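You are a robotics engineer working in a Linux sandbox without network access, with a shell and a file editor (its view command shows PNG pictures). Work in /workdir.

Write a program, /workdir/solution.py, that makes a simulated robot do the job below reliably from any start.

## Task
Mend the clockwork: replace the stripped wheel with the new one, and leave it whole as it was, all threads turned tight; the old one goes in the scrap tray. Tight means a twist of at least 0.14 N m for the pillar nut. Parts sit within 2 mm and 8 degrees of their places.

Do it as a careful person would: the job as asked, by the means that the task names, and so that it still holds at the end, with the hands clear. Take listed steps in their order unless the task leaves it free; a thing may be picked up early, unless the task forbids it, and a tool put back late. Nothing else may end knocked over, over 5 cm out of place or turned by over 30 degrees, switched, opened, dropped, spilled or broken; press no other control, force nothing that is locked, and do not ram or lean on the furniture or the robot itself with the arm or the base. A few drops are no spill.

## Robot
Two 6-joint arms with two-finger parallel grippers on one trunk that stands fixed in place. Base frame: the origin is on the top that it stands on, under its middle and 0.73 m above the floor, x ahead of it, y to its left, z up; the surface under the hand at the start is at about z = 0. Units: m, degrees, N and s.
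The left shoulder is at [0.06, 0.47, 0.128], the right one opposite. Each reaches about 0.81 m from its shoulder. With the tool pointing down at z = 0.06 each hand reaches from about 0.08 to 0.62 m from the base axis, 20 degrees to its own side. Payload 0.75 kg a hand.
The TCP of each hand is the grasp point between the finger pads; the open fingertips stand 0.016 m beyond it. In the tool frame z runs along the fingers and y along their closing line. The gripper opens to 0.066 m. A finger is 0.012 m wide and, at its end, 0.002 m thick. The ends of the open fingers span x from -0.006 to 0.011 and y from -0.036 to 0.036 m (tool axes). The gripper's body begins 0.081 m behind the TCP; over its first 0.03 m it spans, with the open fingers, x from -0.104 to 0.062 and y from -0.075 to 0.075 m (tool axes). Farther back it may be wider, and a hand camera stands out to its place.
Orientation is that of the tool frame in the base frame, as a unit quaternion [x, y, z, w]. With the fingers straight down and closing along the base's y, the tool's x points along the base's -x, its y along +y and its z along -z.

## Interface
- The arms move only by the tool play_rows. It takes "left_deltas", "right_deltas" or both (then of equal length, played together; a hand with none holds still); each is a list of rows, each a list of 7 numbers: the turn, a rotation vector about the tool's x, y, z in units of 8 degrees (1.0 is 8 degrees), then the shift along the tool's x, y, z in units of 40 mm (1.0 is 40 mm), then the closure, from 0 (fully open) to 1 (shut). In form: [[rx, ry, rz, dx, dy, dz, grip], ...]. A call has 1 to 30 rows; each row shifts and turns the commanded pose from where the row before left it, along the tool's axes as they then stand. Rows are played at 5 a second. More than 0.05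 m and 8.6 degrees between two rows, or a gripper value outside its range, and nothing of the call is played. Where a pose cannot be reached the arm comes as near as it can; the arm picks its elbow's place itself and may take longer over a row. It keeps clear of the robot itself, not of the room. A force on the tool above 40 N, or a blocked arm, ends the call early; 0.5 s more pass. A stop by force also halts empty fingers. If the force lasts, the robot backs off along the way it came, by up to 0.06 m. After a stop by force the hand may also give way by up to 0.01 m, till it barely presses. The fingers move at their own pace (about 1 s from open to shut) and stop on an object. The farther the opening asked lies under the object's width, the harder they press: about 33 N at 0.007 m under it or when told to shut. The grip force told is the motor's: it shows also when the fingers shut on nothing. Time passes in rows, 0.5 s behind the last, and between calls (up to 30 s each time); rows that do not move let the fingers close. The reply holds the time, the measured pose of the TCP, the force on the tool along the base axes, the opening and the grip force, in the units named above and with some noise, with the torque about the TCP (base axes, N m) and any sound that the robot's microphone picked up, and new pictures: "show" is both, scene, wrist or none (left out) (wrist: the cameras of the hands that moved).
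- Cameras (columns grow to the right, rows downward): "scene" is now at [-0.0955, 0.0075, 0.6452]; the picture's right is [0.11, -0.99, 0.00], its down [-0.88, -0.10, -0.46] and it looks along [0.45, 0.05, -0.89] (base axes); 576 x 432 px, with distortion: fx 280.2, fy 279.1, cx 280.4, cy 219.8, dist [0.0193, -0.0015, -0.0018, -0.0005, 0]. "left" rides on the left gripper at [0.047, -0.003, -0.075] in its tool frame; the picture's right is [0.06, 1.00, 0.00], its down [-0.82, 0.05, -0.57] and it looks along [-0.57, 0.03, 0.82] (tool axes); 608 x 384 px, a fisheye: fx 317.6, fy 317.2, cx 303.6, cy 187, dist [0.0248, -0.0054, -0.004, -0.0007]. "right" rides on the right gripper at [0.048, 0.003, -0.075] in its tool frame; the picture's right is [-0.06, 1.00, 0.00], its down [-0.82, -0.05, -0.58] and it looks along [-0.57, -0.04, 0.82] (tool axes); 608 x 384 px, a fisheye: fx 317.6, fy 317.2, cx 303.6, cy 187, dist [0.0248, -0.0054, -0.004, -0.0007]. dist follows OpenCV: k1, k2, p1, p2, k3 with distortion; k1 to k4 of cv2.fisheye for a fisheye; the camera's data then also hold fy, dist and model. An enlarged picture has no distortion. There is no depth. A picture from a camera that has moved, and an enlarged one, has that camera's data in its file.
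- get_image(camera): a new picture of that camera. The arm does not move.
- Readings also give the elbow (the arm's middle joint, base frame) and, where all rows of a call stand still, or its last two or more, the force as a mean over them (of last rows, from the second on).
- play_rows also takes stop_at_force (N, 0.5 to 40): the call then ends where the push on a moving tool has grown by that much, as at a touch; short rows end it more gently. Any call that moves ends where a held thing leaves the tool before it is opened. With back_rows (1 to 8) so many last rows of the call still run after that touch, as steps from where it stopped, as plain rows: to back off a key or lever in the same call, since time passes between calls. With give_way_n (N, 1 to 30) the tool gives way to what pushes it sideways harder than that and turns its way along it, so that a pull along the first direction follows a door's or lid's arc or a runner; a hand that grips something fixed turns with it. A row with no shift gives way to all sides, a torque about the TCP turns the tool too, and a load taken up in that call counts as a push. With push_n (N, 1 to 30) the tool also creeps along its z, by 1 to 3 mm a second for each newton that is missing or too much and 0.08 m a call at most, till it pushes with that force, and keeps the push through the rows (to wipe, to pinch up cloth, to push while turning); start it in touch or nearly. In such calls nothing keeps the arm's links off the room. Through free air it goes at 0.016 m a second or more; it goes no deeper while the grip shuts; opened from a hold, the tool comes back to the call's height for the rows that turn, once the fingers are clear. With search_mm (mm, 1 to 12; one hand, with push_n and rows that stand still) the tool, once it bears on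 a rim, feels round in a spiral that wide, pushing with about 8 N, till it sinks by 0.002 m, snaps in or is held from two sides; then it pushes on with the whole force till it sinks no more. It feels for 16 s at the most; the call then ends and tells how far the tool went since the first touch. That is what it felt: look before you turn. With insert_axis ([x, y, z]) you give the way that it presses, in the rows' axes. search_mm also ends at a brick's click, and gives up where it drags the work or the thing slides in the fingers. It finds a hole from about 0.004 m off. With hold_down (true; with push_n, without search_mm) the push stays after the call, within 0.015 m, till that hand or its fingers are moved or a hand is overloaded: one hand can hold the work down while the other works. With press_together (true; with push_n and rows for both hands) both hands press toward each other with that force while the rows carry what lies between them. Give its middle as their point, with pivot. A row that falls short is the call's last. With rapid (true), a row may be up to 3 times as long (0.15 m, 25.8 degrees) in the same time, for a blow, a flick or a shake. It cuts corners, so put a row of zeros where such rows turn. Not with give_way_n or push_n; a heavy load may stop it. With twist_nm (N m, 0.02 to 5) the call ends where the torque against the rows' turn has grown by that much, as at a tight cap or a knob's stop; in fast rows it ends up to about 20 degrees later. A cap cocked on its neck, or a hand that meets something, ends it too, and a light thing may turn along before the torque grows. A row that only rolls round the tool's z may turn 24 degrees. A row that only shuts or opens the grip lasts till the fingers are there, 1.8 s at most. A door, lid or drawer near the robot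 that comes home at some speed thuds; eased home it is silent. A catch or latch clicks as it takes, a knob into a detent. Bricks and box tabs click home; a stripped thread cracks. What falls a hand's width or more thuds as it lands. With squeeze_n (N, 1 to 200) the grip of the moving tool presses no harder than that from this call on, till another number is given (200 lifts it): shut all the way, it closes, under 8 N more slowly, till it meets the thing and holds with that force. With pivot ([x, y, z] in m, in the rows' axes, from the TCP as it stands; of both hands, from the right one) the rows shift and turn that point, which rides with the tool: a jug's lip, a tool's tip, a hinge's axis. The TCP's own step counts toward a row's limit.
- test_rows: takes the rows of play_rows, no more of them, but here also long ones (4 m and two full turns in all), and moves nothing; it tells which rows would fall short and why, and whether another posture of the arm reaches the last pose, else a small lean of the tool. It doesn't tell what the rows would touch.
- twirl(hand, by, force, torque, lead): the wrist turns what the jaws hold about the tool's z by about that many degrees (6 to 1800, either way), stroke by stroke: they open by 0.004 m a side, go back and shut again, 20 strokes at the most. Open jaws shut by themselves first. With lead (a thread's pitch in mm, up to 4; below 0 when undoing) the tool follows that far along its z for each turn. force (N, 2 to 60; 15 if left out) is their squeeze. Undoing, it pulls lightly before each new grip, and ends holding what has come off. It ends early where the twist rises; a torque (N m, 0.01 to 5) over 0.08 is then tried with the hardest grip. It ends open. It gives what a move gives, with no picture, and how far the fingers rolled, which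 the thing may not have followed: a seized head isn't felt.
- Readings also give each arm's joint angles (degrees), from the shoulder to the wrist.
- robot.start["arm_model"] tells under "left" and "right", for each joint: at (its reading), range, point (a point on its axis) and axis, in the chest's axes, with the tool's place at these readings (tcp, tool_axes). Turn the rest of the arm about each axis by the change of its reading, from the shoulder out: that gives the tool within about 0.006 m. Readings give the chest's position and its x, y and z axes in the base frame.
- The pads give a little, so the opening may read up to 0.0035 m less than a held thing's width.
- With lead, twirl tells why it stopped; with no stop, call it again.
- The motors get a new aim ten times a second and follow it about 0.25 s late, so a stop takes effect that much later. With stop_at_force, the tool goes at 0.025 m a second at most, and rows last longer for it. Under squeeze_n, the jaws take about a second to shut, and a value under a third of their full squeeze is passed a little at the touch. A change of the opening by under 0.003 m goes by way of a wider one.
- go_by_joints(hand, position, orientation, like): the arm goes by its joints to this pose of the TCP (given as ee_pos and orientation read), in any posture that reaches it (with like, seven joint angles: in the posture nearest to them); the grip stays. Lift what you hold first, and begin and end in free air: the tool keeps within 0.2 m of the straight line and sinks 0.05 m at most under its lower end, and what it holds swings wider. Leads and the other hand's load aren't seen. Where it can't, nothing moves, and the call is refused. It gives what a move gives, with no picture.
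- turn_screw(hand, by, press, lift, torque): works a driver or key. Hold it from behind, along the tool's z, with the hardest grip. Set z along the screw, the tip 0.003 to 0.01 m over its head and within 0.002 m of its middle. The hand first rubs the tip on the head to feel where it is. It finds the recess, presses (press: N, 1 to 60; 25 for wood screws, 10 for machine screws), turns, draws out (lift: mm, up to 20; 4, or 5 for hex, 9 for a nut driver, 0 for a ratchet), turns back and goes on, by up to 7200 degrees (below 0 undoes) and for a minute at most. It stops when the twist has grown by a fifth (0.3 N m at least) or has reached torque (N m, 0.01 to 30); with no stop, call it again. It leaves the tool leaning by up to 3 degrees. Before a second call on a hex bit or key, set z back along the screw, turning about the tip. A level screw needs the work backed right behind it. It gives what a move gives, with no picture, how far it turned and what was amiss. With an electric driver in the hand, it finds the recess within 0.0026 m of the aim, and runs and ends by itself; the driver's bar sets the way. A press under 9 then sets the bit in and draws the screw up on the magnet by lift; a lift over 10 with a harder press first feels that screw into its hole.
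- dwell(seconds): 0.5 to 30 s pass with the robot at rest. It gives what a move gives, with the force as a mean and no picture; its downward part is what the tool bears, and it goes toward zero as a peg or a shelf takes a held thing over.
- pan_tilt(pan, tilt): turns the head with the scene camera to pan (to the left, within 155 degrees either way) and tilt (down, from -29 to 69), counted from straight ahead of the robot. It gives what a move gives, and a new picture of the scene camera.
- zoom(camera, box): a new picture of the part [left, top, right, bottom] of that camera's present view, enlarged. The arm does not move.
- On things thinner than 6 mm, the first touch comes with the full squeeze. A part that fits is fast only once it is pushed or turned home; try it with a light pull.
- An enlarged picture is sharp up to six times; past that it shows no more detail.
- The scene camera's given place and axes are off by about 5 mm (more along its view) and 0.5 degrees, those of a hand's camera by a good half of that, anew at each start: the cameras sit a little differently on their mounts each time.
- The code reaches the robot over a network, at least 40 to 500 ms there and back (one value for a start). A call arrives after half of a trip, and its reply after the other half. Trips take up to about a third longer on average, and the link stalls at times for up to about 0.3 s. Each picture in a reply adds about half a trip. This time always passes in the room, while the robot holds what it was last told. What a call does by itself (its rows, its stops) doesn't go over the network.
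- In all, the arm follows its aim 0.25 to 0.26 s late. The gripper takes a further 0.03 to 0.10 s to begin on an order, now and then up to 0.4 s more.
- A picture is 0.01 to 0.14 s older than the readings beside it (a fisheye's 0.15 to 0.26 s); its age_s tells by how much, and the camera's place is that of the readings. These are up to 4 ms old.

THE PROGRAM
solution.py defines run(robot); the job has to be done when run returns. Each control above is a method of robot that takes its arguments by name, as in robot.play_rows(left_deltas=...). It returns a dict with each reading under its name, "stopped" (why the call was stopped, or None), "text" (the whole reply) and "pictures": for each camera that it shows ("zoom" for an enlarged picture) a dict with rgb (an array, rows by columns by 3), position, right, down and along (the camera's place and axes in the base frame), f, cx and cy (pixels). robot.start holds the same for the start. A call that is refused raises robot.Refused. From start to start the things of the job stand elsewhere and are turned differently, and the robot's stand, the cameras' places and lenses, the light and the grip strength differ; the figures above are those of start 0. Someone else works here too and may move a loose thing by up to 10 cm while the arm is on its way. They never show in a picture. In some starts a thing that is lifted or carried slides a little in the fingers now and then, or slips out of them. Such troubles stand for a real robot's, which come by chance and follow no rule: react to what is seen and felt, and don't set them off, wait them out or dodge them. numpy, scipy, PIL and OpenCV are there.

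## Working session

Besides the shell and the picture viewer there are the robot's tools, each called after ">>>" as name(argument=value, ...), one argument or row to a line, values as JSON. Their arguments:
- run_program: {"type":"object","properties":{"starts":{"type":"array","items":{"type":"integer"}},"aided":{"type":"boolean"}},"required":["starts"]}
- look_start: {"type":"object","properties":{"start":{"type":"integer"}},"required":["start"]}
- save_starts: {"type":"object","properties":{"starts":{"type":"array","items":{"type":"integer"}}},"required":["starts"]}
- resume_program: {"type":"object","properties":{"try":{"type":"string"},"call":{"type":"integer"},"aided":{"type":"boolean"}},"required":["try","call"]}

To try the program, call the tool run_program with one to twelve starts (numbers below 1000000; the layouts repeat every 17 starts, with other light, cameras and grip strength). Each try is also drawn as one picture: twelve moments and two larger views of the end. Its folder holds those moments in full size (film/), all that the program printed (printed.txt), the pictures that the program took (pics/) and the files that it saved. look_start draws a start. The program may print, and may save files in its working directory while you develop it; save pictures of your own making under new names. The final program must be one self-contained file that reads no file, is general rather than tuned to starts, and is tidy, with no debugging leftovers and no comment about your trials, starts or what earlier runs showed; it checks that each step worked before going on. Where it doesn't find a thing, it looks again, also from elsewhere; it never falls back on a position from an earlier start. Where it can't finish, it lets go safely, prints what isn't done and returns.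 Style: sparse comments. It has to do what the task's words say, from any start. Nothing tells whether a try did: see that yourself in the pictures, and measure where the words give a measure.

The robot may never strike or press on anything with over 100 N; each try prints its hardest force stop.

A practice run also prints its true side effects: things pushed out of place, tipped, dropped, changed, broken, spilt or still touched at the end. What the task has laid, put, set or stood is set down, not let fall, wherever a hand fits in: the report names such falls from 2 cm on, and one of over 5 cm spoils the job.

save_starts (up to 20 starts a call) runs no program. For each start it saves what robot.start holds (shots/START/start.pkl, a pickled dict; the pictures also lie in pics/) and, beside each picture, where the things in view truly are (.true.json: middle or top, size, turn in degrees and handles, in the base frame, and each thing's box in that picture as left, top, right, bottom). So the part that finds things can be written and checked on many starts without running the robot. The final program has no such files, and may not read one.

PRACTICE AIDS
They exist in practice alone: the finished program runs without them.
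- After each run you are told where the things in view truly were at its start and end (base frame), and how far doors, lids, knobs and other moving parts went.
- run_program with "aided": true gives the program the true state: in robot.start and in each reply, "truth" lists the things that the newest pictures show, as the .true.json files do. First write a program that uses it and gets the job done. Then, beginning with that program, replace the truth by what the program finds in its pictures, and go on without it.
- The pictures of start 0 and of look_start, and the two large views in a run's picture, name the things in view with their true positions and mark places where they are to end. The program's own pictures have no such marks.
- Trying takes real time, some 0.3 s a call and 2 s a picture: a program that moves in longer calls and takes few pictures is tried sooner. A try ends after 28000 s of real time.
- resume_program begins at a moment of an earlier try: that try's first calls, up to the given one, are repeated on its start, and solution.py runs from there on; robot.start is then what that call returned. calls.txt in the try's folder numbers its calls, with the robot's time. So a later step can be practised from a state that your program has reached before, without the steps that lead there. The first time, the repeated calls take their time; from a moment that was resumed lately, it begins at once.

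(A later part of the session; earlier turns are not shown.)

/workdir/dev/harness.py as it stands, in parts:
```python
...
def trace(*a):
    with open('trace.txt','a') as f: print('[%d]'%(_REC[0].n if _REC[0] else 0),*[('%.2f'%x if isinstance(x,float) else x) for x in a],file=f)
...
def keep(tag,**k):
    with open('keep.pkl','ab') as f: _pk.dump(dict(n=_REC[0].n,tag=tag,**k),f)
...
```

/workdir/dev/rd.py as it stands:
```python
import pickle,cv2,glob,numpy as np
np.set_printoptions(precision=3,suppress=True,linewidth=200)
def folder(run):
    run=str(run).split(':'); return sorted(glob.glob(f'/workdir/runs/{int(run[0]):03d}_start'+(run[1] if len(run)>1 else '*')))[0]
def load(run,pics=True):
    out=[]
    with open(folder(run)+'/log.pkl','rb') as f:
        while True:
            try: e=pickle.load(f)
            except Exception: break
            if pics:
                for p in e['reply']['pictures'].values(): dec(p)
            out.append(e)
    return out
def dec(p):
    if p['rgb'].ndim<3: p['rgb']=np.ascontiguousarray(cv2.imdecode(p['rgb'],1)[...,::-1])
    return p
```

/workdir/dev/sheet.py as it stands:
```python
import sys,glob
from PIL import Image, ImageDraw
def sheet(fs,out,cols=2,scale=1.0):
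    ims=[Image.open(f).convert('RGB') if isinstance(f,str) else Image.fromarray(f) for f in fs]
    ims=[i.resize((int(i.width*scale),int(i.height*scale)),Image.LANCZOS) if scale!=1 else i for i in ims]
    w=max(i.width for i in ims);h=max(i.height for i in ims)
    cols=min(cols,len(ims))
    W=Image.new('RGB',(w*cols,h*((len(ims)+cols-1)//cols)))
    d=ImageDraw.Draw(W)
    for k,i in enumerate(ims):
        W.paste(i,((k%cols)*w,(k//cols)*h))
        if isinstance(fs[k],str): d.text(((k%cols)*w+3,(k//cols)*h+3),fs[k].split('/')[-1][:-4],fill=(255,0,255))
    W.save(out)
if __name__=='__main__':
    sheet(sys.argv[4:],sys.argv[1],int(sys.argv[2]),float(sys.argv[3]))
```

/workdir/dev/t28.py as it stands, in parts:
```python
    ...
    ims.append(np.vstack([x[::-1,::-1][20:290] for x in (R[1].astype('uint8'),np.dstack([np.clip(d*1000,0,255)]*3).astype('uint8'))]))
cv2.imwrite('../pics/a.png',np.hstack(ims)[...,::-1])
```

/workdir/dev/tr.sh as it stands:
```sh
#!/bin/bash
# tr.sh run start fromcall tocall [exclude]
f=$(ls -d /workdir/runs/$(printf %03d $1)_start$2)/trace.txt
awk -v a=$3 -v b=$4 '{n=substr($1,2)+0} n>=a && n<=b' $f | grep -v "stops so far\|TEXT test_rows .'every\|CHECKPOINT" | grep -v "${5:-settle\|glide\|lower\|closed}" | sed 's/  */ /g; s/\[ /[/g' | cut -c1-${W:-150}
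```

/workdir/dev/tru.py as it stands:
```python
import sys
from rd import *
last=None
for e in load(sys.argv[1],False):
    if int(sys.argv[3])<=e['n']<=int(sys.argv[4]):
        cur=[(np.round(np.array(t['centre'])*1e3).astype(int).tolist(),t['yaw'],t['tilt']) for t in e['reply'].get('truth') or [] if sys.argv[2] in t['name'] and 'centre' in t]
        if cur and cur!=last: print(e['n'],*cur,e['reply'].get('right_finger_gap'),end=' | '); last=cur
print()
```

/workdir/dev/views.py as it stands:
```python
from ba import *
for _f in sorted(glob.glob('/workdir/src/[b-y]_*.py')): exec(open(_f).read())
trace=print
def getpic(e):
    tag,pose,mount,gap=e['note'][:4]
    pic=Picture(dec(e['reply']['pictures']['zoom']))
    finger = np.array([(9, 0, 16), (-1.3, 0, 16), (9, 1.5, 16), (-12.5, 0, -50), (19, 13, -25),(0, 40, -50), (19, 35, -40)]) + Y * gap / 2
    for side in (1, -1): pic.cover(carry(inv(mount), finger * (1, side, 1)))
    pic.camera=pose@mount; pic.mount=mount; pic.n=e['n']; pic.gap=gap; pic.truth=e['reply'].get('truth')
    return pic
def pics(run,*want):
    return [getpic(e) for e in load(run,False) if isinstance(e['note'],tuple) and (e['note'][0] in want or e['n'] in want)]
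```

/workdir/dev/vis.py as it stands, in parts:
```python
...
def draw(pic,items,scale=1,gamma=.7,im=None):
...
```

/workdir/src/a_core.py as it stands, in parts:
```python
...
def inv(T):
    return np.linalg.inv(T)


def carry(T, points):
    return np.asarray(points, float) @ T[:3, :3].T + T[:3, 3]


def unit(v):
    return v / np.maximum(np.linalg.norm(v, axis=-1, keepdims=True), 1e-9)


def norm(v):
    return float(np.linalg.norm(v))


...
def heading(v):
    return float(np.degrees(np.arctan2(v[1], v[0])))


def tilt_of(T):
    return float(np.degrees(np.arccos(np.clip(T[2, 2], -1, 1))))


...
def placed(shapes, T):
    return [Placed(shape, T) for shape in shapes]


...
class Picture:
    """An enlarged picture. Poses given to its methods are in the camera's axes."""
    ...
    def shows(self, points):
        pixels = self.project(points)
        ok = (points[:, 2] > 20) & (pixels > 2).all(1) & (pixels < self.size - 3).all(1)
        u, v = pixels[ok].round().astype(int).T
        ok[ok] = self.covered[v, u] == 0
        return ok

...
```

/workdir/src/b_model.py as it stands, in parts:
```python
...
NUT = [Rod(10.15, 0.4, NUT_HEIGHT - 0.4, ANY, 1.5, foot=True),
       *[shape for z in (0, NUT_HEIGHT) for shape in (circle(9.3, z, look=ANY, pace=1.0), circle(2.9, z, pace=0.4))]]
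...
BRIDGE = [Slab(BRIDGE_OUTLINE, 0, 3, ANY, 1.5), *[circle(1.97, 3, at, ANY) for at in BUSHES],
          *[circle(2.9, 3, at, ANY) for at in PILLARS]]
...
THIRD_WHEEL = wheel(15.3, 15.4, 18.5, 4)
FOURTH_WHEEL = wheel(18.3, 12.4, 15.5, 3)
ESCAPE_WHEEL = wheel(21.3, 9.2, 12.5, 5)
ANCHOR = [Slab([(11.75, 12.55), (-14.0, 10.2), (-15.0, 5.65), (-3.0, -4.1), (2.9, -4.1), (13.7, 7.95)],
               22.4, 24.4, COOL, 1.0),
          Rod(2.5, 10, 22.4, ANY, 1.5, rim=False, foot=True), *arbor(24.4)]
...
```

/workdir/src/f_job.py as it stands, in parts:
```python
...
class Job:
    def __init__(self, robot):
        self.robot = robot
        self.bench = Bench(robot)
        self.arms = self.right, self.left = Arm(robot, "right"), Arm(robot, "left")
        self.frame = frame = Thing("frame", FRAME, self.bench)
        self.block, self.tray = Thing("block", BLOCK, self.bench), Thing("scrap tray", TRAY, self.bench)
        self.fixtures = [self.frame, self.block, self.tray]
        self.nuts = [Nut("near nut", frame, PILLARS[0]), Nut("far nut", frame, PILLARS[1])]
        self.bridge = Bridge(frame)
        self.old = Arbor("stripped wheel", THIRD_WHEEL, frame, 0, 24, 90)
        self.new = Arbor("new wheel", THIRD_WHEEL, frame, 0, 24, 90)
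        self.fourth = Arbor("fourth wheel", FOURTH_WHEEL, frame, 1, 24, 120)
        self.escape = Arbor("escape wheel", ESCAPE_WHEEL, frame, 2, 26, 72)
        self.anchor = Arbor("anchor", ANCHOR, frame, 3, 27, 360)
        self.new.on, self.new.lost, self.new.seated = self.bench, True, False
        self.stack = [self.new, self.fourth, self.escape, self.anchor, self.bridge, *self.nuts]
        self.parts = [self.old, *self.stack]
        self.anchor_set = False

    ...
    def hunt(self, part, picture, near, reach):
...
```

```bash
cd /workdir; W=170 dev/tr.sh 22 38 436 520 "settle\|lower\|TRUE\|oblong\|TEXT test\|glide\| 0.00 \[0\|true" | head -36; W=250 dev/tr.sh 22 37 644 660 "TRUE\|oblong\|true" | head -12
```

```text
[436] assisted 0.57
[436] hunt anchor [85.31 -89.76 12. ] 0.90 [89.43 -89.57 5.7 ] 82.15 -107.35
[436] === STEP 16 take anchor
[437] easiest 0 [88.56 -85.56 108. ] 90.00 0.00 54.58
[440] assisted 0.50
[440] hunt anchor [88.56 -89.16 8.64] 0.90 [90.52 -89.54 4.82] 78.01 -107.14
[441] easiest 4 [89.97 -101.8 17.95] 72.86 12.00 23.82
[444] see anchor 0.47 [0.35 1.2 0.34 0.15 0.45 0.52] [99.58 -70.53 -2.03] 78.02 -7.66
[449] see anchor 0.44 [0.31 -0.64 1.18 -0.51 -1.01 -0.29] [99.89 -71.18 -0.85] 77.82 -7.67
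[458] closed anchor 3.60
[461] held anchor 0.28 [-0.75 0.22 -0.39 0.12 0.51 -0.17] 0.31 [-1.1 0.25 -0.91 0.18 -0.14 -1.31] 3.60
[461] === STEP 17 put_away anchor
[462] easiest 5 [276.7 -270.26 35.86] -90.00 32.00 24.76
[464] held anchor 0.35 [-0.07 0.12 -0.09 0.06 0.04 0.55] 0.36 [0.04 0.16 -0.44 0.07 -0.12 0.46] 3.60
[464] bare [-0.3 -0.29 -0.29 -0.28 -0.28 -0.28 -0.27] 85
[473] set down anchor [278.53 -276.9 -1.69]
[480] assisted 0.67
[480] hunt anchor [275.68 -267.89 12. ] 0.90 [265.24 -270.38 5.89] 80.78 105.34
[480] === STEP 18 take anchor
[481] easiest 0 [264.08 -265.92 108. ] 90.00 0.00 104.80
[484] assisted 0.50
[484] hunt anchor [264.08 -269.52 7.91] 0.90 [263.63 -266.62 -1.93] 79.19 107.08
[485] easiest 0 [261.53 -250.18 10.23] 107.08 0.00 22.03
[488] see anchor 0.45 [-0.91 -0.34 1.21 0.98 1.21 0.35] [271.19 -284.94 -7.74] 77.89 -176.38
[492] see anchor 0.33 [-0.14 -1.79 -3.04 0.02 -4.38 -2.65] [271.06 -286.74 -10.78] 79.11 -178.84
[492] TROUBLE the anchor is not where it should be
[500] assisted 0.65
[500] hunt anchor [255.55 -262.12 12. ] 0.90 [264.1 -269.62 7.8 ] 81.13 104.64
[500] === STEP 19 take anchor
[501] easiest 0 [260.69 -268.37 108. ] 160.00 0.00 104.80
[504] assisted 0.53
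[504] hunt anchor [264.07 -269.6 7.84] 0.90 [262.27 -269.35 3.52] 81.59 105.48
[505] easiest 14 [262.16 -253.04 18.8 ] 105.48 0.00 30.60
[508] see anchor 0.34 [-0.16 0.06 -1.46 4.42 -4.07 -0.54] [271.68 -287.91 -0.48] 78.44 44.17
[512] see anchor 0.31 [0.2 0.22 -0.22 0.23 5.72 0.92] [271.88 -287.7 -0.7 ] 76.66 56.63
[512] TROUBLE the anchor is not where it should be
[644] held escape wheel 0.04 [-0.86 -0.04 -0.09 -0.02 0.24 1.48] 0.24 [-21.01 0.84 -0.47 -3.15 -11.82 3.68] 3.50
[644] assisted 0.07
[644] hunt escape wheel [175.51 -21.39 74.69] 0.90 [162.97 -28.58 42.09] 16.90 -38.27
[644] see block 0.27 [-6.02 1.4 3.94 -0.33 -0.03 -0.97] [160.87 31.05 3.94] 0.33 -0.87
[644] TROUBLE the block is not where it should be
[646] TEXT play_rows ['right hand out of reach, approached as far as the arm can: row 3 (row 3: joint 5 at its end (1 is at the shoulder); short by 0.018 m and 0.0 degrees)'] None
[646] TROUBLE the right arm was stopped: out of reach
[648] TEXT play_rows ['right hand out of reach, approached as far as the arm can: row 1 (row 1: joint 5 at its end (1 is at the shoulder); short by 0.007 m and 0.0 degrees)'] None
[648] TROUBLE the right arm was stopped: out of reach
[650] TEXT play_rows ['right hand out of reach, approached as far as the arm can: row 1 (row 1: joint 5 at its end (1 is at the shoulder); short by 0.006 m and 0.0 degrees)'] None
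[650] TROUBLE the right arm was stopped: out of reach
[652] TEXT play_rows ['right hand out of reach, approached as far as the arm can: row 1 (row 1: joint 5 at its end (1 is at the shoulder); short by 0.007 m and 0.0 degrees)'] None
```

```bash
cd /workdir; W=330 dev/tr.sh 22 38 461 470 "settle\|lower\|TRUE\|oblong" | head -5; cd dev; cat > mv.py <<'E'
# mv.py run:start:call ... : hand pictures side by side, with the held part as believed
from views import *
from vis import draw
import sys
SH={'anchor':ANCHOR,'bridge':BRIDGE,'escape wheel':ESCAPE_WHEEL,'fourth wheel':FOURTH_WHEEL,'new wheel':THIRD_WHEEL,'stripped wheel':THIRD_WHEEL,'near nut':NUT,'far nut':NUT}
ims=[];C={}
for a in sys.argv[1:]:
    run,n=a.rsplit(':',1); L=C.get(run) or C.setdefault(run,load(run,False))
    e=[e for e in L if e['name']=='zoom' and e['n']>=int(n)][0]
    p=Picture(dec(e['reply']['pictures']['zoom'])); it=[]
    if isinstance(e['note'],tuple):
        p=getpic(e)
        if e['note'][4]: it=[(SH[e['note'][4]],inv(p.mount)@e['note'][5])]
    im=cv2.resize(draw(p,it),(400,400*p.size[1]//p.size[0]),interpolation=cv2.INTER_AREA); im=cv2.copyMakeBorder(im,0,400-len(im),0,0,0)
    cv2.putText(im,'%s:%d'%(run,e['n']),(3,14),0,.5,(255,255,0),1); ims.append(im)
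while len(ims)%4 and len(ims)>4: ims.append(0*ims[0])
cv2.imwrite('../pics/a.png',np.vstack([np.hstack(ims[k:k+4]) for k in range(0,len(ims),4)])[...,::-1])
E
python3 mv.py 22:38:437 22:38:444 22:38:460 22:38:491 22:37:603 22:37:109 22:45:270 22:39:330
```

```text
[461] held anchor 0.28 [-0.75 0.22 -0.39 0.12 0.51 -0.17] 0.31 [-1.1 0.25 -0.91 0.18 -0.14 -1.31] 3.60
[461] === STEP 17 put_away anchor
[462] easiest 5 [276.7 -270.26 35.86] -90.00 32.00 24.76
[463] glide [274.04 -286.87 89.37] -89.25 [-0.48 0.14 -0.57 0.11 0.44 -0.29] [-1. 1. 1. 1. -1. -1.]
[464] held anchor 0.35 [-0.07 0.12 -0.09 0.06 0.04 0.55] 0.36 [0.04 0.16 -0.44 0.07 -0.12 0.46] 3.60
```

View /workdir/pics/a.png

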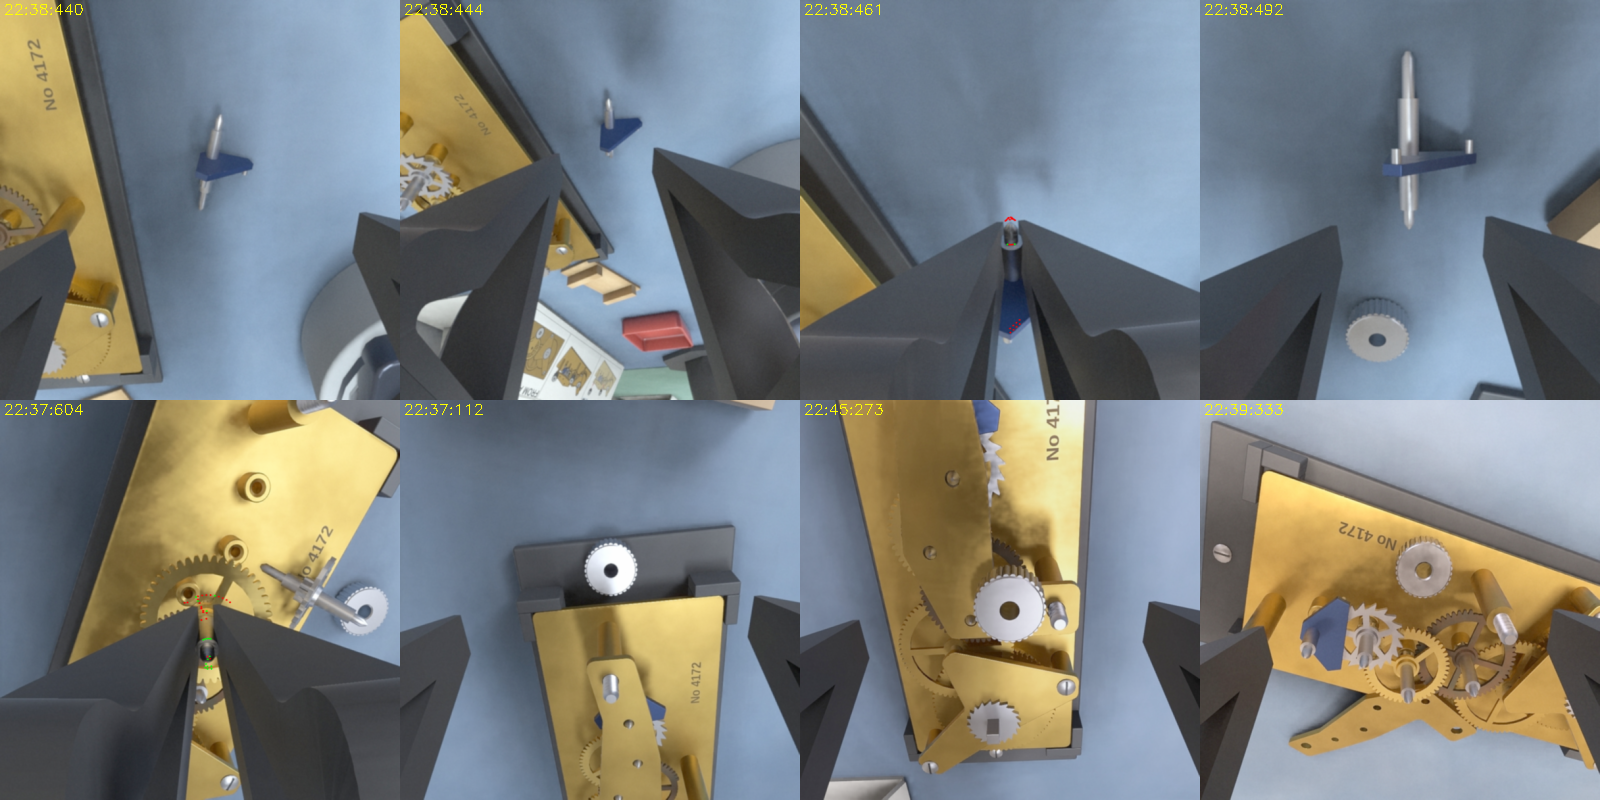

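```bash
cd /workdir; X="TRUE\|oblong\|TEXT test\|glide\| 0.00 \[0\|true\|assisted"; W=140 dev/tr.sh 22 37 108 140 "$X" | sed 's/settle \(\[[^]]*\]\) \([^ ]*\) \[[^]]*\]/s \1/' ; cd dev; python3 tru.py 22:37 escape 560 610; python3 tru.py 22:37 fourth 560 610;  W=140 ./tr.sh 22 37 573 598 "$X\|settle\|lower"
```

```text
[108] hunt far nut [183.12 -78.61 40. ] 0.90 [173.4 -86.97 8.36] 1.43 81.12
[108] === STEP 2 take far nut
[109] easiest 0 [173.4 -83.37 108. ] 90.00 0.00 104.80
[112] hunt far nut [173.4 -86.97 8.36] 0.90 [172.87 -86.13 9.18] 1.63 -80.88
[113] easiest 1 [172.38 -90.1 23.68] -98.73 1.63 22.13
[116] see far nut 0.33 [-0.55 -0.09 0.85 -0.52 -0.25 5.07] [172.29 -86.09 5.63] 1.08 140.34
[116] s [-0.49 -3.54 -27.19 -1.43 0.21 4.83] 3.00
[117] s [-0.14 0.11 -26.63 -0.44 0.43 0.11] -0.50
[118] s [0.03 0.72 -10.56 0.12 0.2 -0.15] 1.90
[119] s [0. 0.09 -2.16 0.61 0.04 0.12] 1.80
[120] see far nut 0.16 [-2.33 3.17 -1.82 1.51 -0.25 5.06] [169.96 -82.92 3.81] 2.58 145.43
[120] TROUBLE the far nut is not where it should be
[128] hunt far nut [175.9 -72.89 40. ] 0.90 [173.32 -87.01 8.18] 0.71 91.13
[128] === STEP 3 take far nut
[129] easiest 0 [169.94 -85.78 108. ] 160.00 0.00 85.94
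[132] hunt far nut [173.32 -87.01 8.18] 0.90 [171.77 -85.62 6.79] 169.38 138.51
[133] easiest 24 [170.67 -85.73 21.79] 151.37 10.62 25.48
[136] see far nut 0.60 [-0.69 -0.04 0.37 -1.6 -1.8 -4.97] [170.47 -85.12 2.84] 8.22 -27.19
[136] s [-4.17 -3.54 -36.86 -3.59 -1.45 -4.7 ] 15.70
[137] s [-2.41 -0.81 -37.87 -0.85 0.34 0.16] 2.70
[138] TROUBLE something is in the way of the right hand


[573] hunt escape wheel [158.42 -59.38 40. ] 0.90 [168.57 -17.78 42.41] 23.14 -43.07
[573] === STEP 21 take escape wheel
[574] easiest 0 [168.57 -14.18 108. ] 90.00 0.00 95.72
[577] hunt escape wheel [168.57 -17.78 42.41] 0.90 [174.56 -23.61 41.4 ] 7.77 71.25
[578] easiest 0 [173.76 -17.73 62.23] 118.15 7.77 61.54
[581] see escape wheel 0.38 [0.11 11.94 2.22 -1.07 3.68 0.31] [173.77 -14.31 23.16] 10.44 28.57
[588] see escape wheel 0.36 [0.85 0.8 -1.1 1.52 -0.36 5.8 ] [174.62 -13.51 22.07] 8.99 34.54
[598] fix 0.64 [0.26 -0.16 -0.08 -0.09 0.15 -0.17]
```

```bash
cd /workdir/dev; cat > t29.py <<'E'
from rd import *; import re
for run in ('22:37','22:39','22:45','22:38'):
    L={e['n']:e for e in load(run,False)}; txt=open(folder(run)+'/trace.txt').read()
    ns={int(m) for m in re.findall(r'\[(\d+)\] +settle',txt)}
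    big=[(n,L[n]['reply']['right_ft_force'][2]) for n in sorted(ns) if 'right_deltas' in L[n]['args'] and L[n]['name']=='play_rows' and L[n]['reply']['right_ft_force'][2]>8]
    print(run,len(ns),big[:14])
    for n in list(map(int,re.findall(r'\[(\d+)\] TROUBLE something is in',txt)))[:5]:
        R=[L[k]['reply'] for k in range(n-3,n+2) if L[k]['name']=='play_rows']
        print('  ',n,[(round(r['right_ee_pos'][2]*1e3,1),r['right_ft_force'][2]) for r in R],np.round(R[-1]['right_joint angles']))
E
python3 t29.py
```

```text
22:37 200 [(294, 9.5), (295, 9.8), (296, 10.8), (297, 9.1)]
   138 [(72.7, 15.7), (74.0, 2.7), (73.5, 30.4), (73.7, 8.7)] [ 71.  12.   0. 106.   7.  57. -81.]
   298 [(36.0, 9.8), (36.1, 10.8), (36.0, 9.1), (36.1, 12.9), (36.2, -2.4)] [ 74.  18.   0. 104.  -2.  57. -57.]
   366 [(47.8, -1.8), (47.9, -1.2), (38.6, 3.9), (40.0, -2.2), (40.5, -3.3)] [ 74.  17.   0. 104.  -2.  56. -60.]
   383 [(72.0, 18.6), (70.4, 0.6), (62.9, 22.7), (62.3, 2.4)] [  71.   12.    0.  108.    8.   56. -114.]
22:39 324 [(351, 8.3), (352, 9.5), (385, 10.1), (412, 10.0), (413, 8.2), (414, 8.8), (443, 9.1), (445, 9.0), (446, 11.0)]
   244 [(106.5, 0.1), (83.1, 3.3), (78.4, 19.7), (78.7, 0.2)] [ 78.  16.   0.  99.   2.  62. -22.]
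   260 [(106.8, 0.4), (83.0, 3.5), (82.1, 16.7), (82.6, -0.4)] [ 71.  15.   0. 100.  16.  63.  24.]
   386 [(55.4, 0.9), (52.7, 3.5), (51.7, 10.1), (51.5, 13.2), (52.2, 3.3)] [ 78.  18.   0. 101.   3.  59. -67.]
   415 [(51.6, 10.0), (51.6, 8.2), (51.5, 8.8), (51.1, 11.1), (51.6, 1.6)] [ 80.  19.   0.  99.  -2.  62. 122.]
   447 [(52.3, 8.0), (52.4, 9.0), (52.0, 11.0), (52.0, 12.3), (53.0, 2.6)] [ 78.  17.   0. 102.   5.  55. -65.]
22:45 396 [(364, 10.6), (384, 8.1), (388, 9.0), (407, 8.9), (409, 10.4), (412, 8.9), (413, 10.3), (434, 8.6), (439, 8.2), (458, 8.5), (459, 9.7), (460, 10.9), (461, 9.7), (462, 8.5)]
   366 [(82.7, 7.1), (82.6, 10.6), (82.6, 6.6), (82.5, 11.3), (82.8, -1.4)] [ 81.  39.   0.  58.   2.  80. 165.]
   389 [(82.7, 6.4), (82.6, 7.9), (82.6, 9.0), (82.6, 11.5), (82.7, 4.1)] [81. 42.  0. 54.  1. 83. -7.]
   414 [(82.7, 7.4), (82.6, 8.9), (82.6, 10.3), (82.7, 11.8), (83.7, -2.1)] [81. 42.  0. 53.  1. 84. -7.]
   440 [(82.7, 5.8), (82.7, 6.8), (82.6, 8.2), (82.5, 11.5), (82.7, -1.1)] [81. 42.  0. 54.  1. 82. -7.]
   463 [(83.0, 10.9), (83.1, 9.7), (83.0, 8.5), (83.0, 13.7), (85.4, -1.7)] [81. 41.  0. 55.  2. 82. -7.]
22:38 309 []
```

```bash
cd /workdir; grep -h "free by" runs/022*/trace.txt | awk '{printf "%s ",$4}'; echo; grep -h straighten runs/022*/trace.txt | tr '\n' ' '; cd dev; cat > mkset.py <<'E'
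# collects the hunts of assisted runs into /tmp/hunts.pkl
from views import *
import sys
S=[]
for run in sys.argv[1:]:
    L={e['n']:e for e in load(run,False)}; f=open(folder(run)+'/keep.pkl','rb'); seen=set()
    while True:
        try: k=pickle.load(f)
        except EOFError: break
        e=L[k['n']]; t=k['true']
        if t is None or not e['reply'].get('truth') or (isinstance(e['note'],tuple) and e['note'][4]): continue
        key=(k['part'],tuple(np.round(np.array(t['centre'])*300)),tuple(np.round(k['near']/15)),e['args']['camera'],round(heading(k['camera'][:3,0])/30))
        if key in seen: continue
        seen.add(key); S.append({**k,'run':run,'shot':e['reply']['pictures']['zoom'],'head':e['args']['camera']=='scene'})
pickle.dump(S,open('/tmp/hunts.pkl','wb')); print(len(S))
E
python3 mkset.py 22:45 22:37 22:38 22:39
cat > evs.py <<'E'
from views import *
from vis import draw
import sys,multiprocessing as mp
cv2.setNumThreads(1)
class RB: start=load('22:38',False)[0]['reply']
J=Job(RB); TH={t.name:t for t in J.fixtures+J.parts}
S=pickle.load(open('/tmp/hunts.pkl','rb'))
def prep(k):
    p=Picture(dec(dict(k['shot']))); p.camera=k['camera']; p.covered[:]=np.unpackbits(k['covered'])[:p.covered.size].reshape(p.covered.shape)
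    return p,TH[k['part']],[s for n,T in k['known'] for s in placed(TH[n].shapes,T)]
def judge(k,p,part,f):
    c=np.array(k['true']['centre'])*1e3; eye=p.camera[:3,3]; m=carry(f.pose,part.middle)
    fold=lambda a:min(a,180-a) if 'nut' in part.name else a
    return norm(np.cross(unit(m-eye),c-eye)),fold(tilt_of(f.pose))-fold(k['true']['tilt']),m[2]-c[2]
def one(i):
    k=S[i]; p,part,known=prep(k); fs=sorted(p.hunt(part,k['near'],k['reach'],known),key=lambda f:-f.score)
    there=p.shows(carry(inv(p.camera),[np.array(k['true']['centre'])*1e3]))[0]
    return there,[(f.score,*judge(k,p,part,f),f.pose) for f in fs]
if __name__=='__main__':
    R=mp.Pool(2).map(one,range(len(S))); pickle.dump(R,open('/tmp/res.pkl','wb'))
    for head in (True,False):
        print('HEAD' if head else 'HAND')
        for kind in ('nut','bridge','anchor','wheel'):
            I=[i for i,k in enumerate(S) if k['head']==head and kind in k['part']]
            lim=22 if head else 16
            print(' ',kind,'false',sorted([round(R[i][1][0][0],2) for i in I if not R[i][0]])[-6:])
            out=[]
            for i in I:
                if R[i][0]:
                    b=R[i][1][0]; good=[r for r in R[i][1] if r[1]<lim and abs(r[2])<9]
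                    out.append('%.2f'%b[0] if good and good[0] is b else '#%d:%.2f(%s|%s)'%(i,b[0],'t%+d'%b[2] if b[1]<lim else 'far','%.2f'%good[0][0] if good else '-'))
            print('     true',*out)
E
time OMP_NUM_THREADS=1 python3 evs.py
```

```text
5.50 3.54 3.55 5.81 5.41 3.48 4.35 5.03 7.05 4.26 6.83 4.19 6.15 6.37 1.13 5.38 4.84 6.19 4.65 5.44 4.05 1.77 3.95 5.72 4.65 2.50 6.99 4.56 4.62 6.63 1.44 5.83 4.67 4.86 2.55 3.18 6.46 4.54 
145
HEAD
  nut false [0.22, 0.24, 0.26, 0.35, 0.5]
     true #10:0.58(t+11|-) #11:0.51(t+26|0.47) 0.51 0.68 0.65 #44:0.64(t+19|0.63) 0.63 0.60 0.57 #108:0.50(t+24|0.48) 0.62 0.70 0.69
  bridge false []
     true 0.72 0.66 0.77 0.62
  anchor false [0.07, 0.08, 0.25, 0.25, 0.34, 0.36]
     true 0.67 0.63 0.59 #26:0.47(t+13|0.45) #28:0.47(t+14|0.44) #52:0.46(t-9|0.44) 0.57 0.68 0.66 0.68 0.64 0.57 0.60 0.68 0.61
  wheel false [0.25, 0.32, 0.36, 0.42, 0.42, 0.43]
     true 0.58 0.59 #29:0.46(t-45|0.19) #31:0.39(t+60|0.31) 0.67 0.70 0.68 0.57 #85:0.30(t+29|0.17) 0.46 0.47 0.51 0.59 #101:0.48(t+48|0.47) #106:0.77(t+143|0.72) 0.57 #133:0.55(t+38|0.47) 0.59 0.63 0.62 0.56 #143:0.59(t+117|0.59)
HAND
  nut false []
     true 0.52 0.57 #16:0.46(t+12|-) #17:0.29(far|-) #41:0.58(t+12|-) #42:0.64(t+12|0.54) #46:0.49(t+11|0.46) 0.54 #49:0.58(t+10|0.58) #50:0.57(t+10|0.56) #61:0.65(t+11|-) #64:0.69(t+11|-) 0.58 0.64 0.52 0.54 #117:0.52(t+18|0.51) 0.66 #119:0.65(t+13|0.64)
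  bridge false []
     true 0.79 0.73 0.69 0.78 0.68
  anchor false []
     true 0.65 0.62 0.45 0.66 0.49 0.54 0.47 0.48 0.55 0.52 0.64 0.62 0.58 0.58
  wheel false []
     true 0.73 0.67 0.55 0.39 0.31 0.49 #86:0.35(t-10|0.26) #88:0.40(t+32|0.39) 0.62 #94:0.68(t+109|0.60) #98:0.72(t+110|0.69) 0.62 0.59 #134:0.40(t+35|0.36) 0.59 0.65 0.50 #142:0.53(t+83|0.50) 0.55
real	2m55.708s
user	5m24.133s
sys	0m1.323s
```

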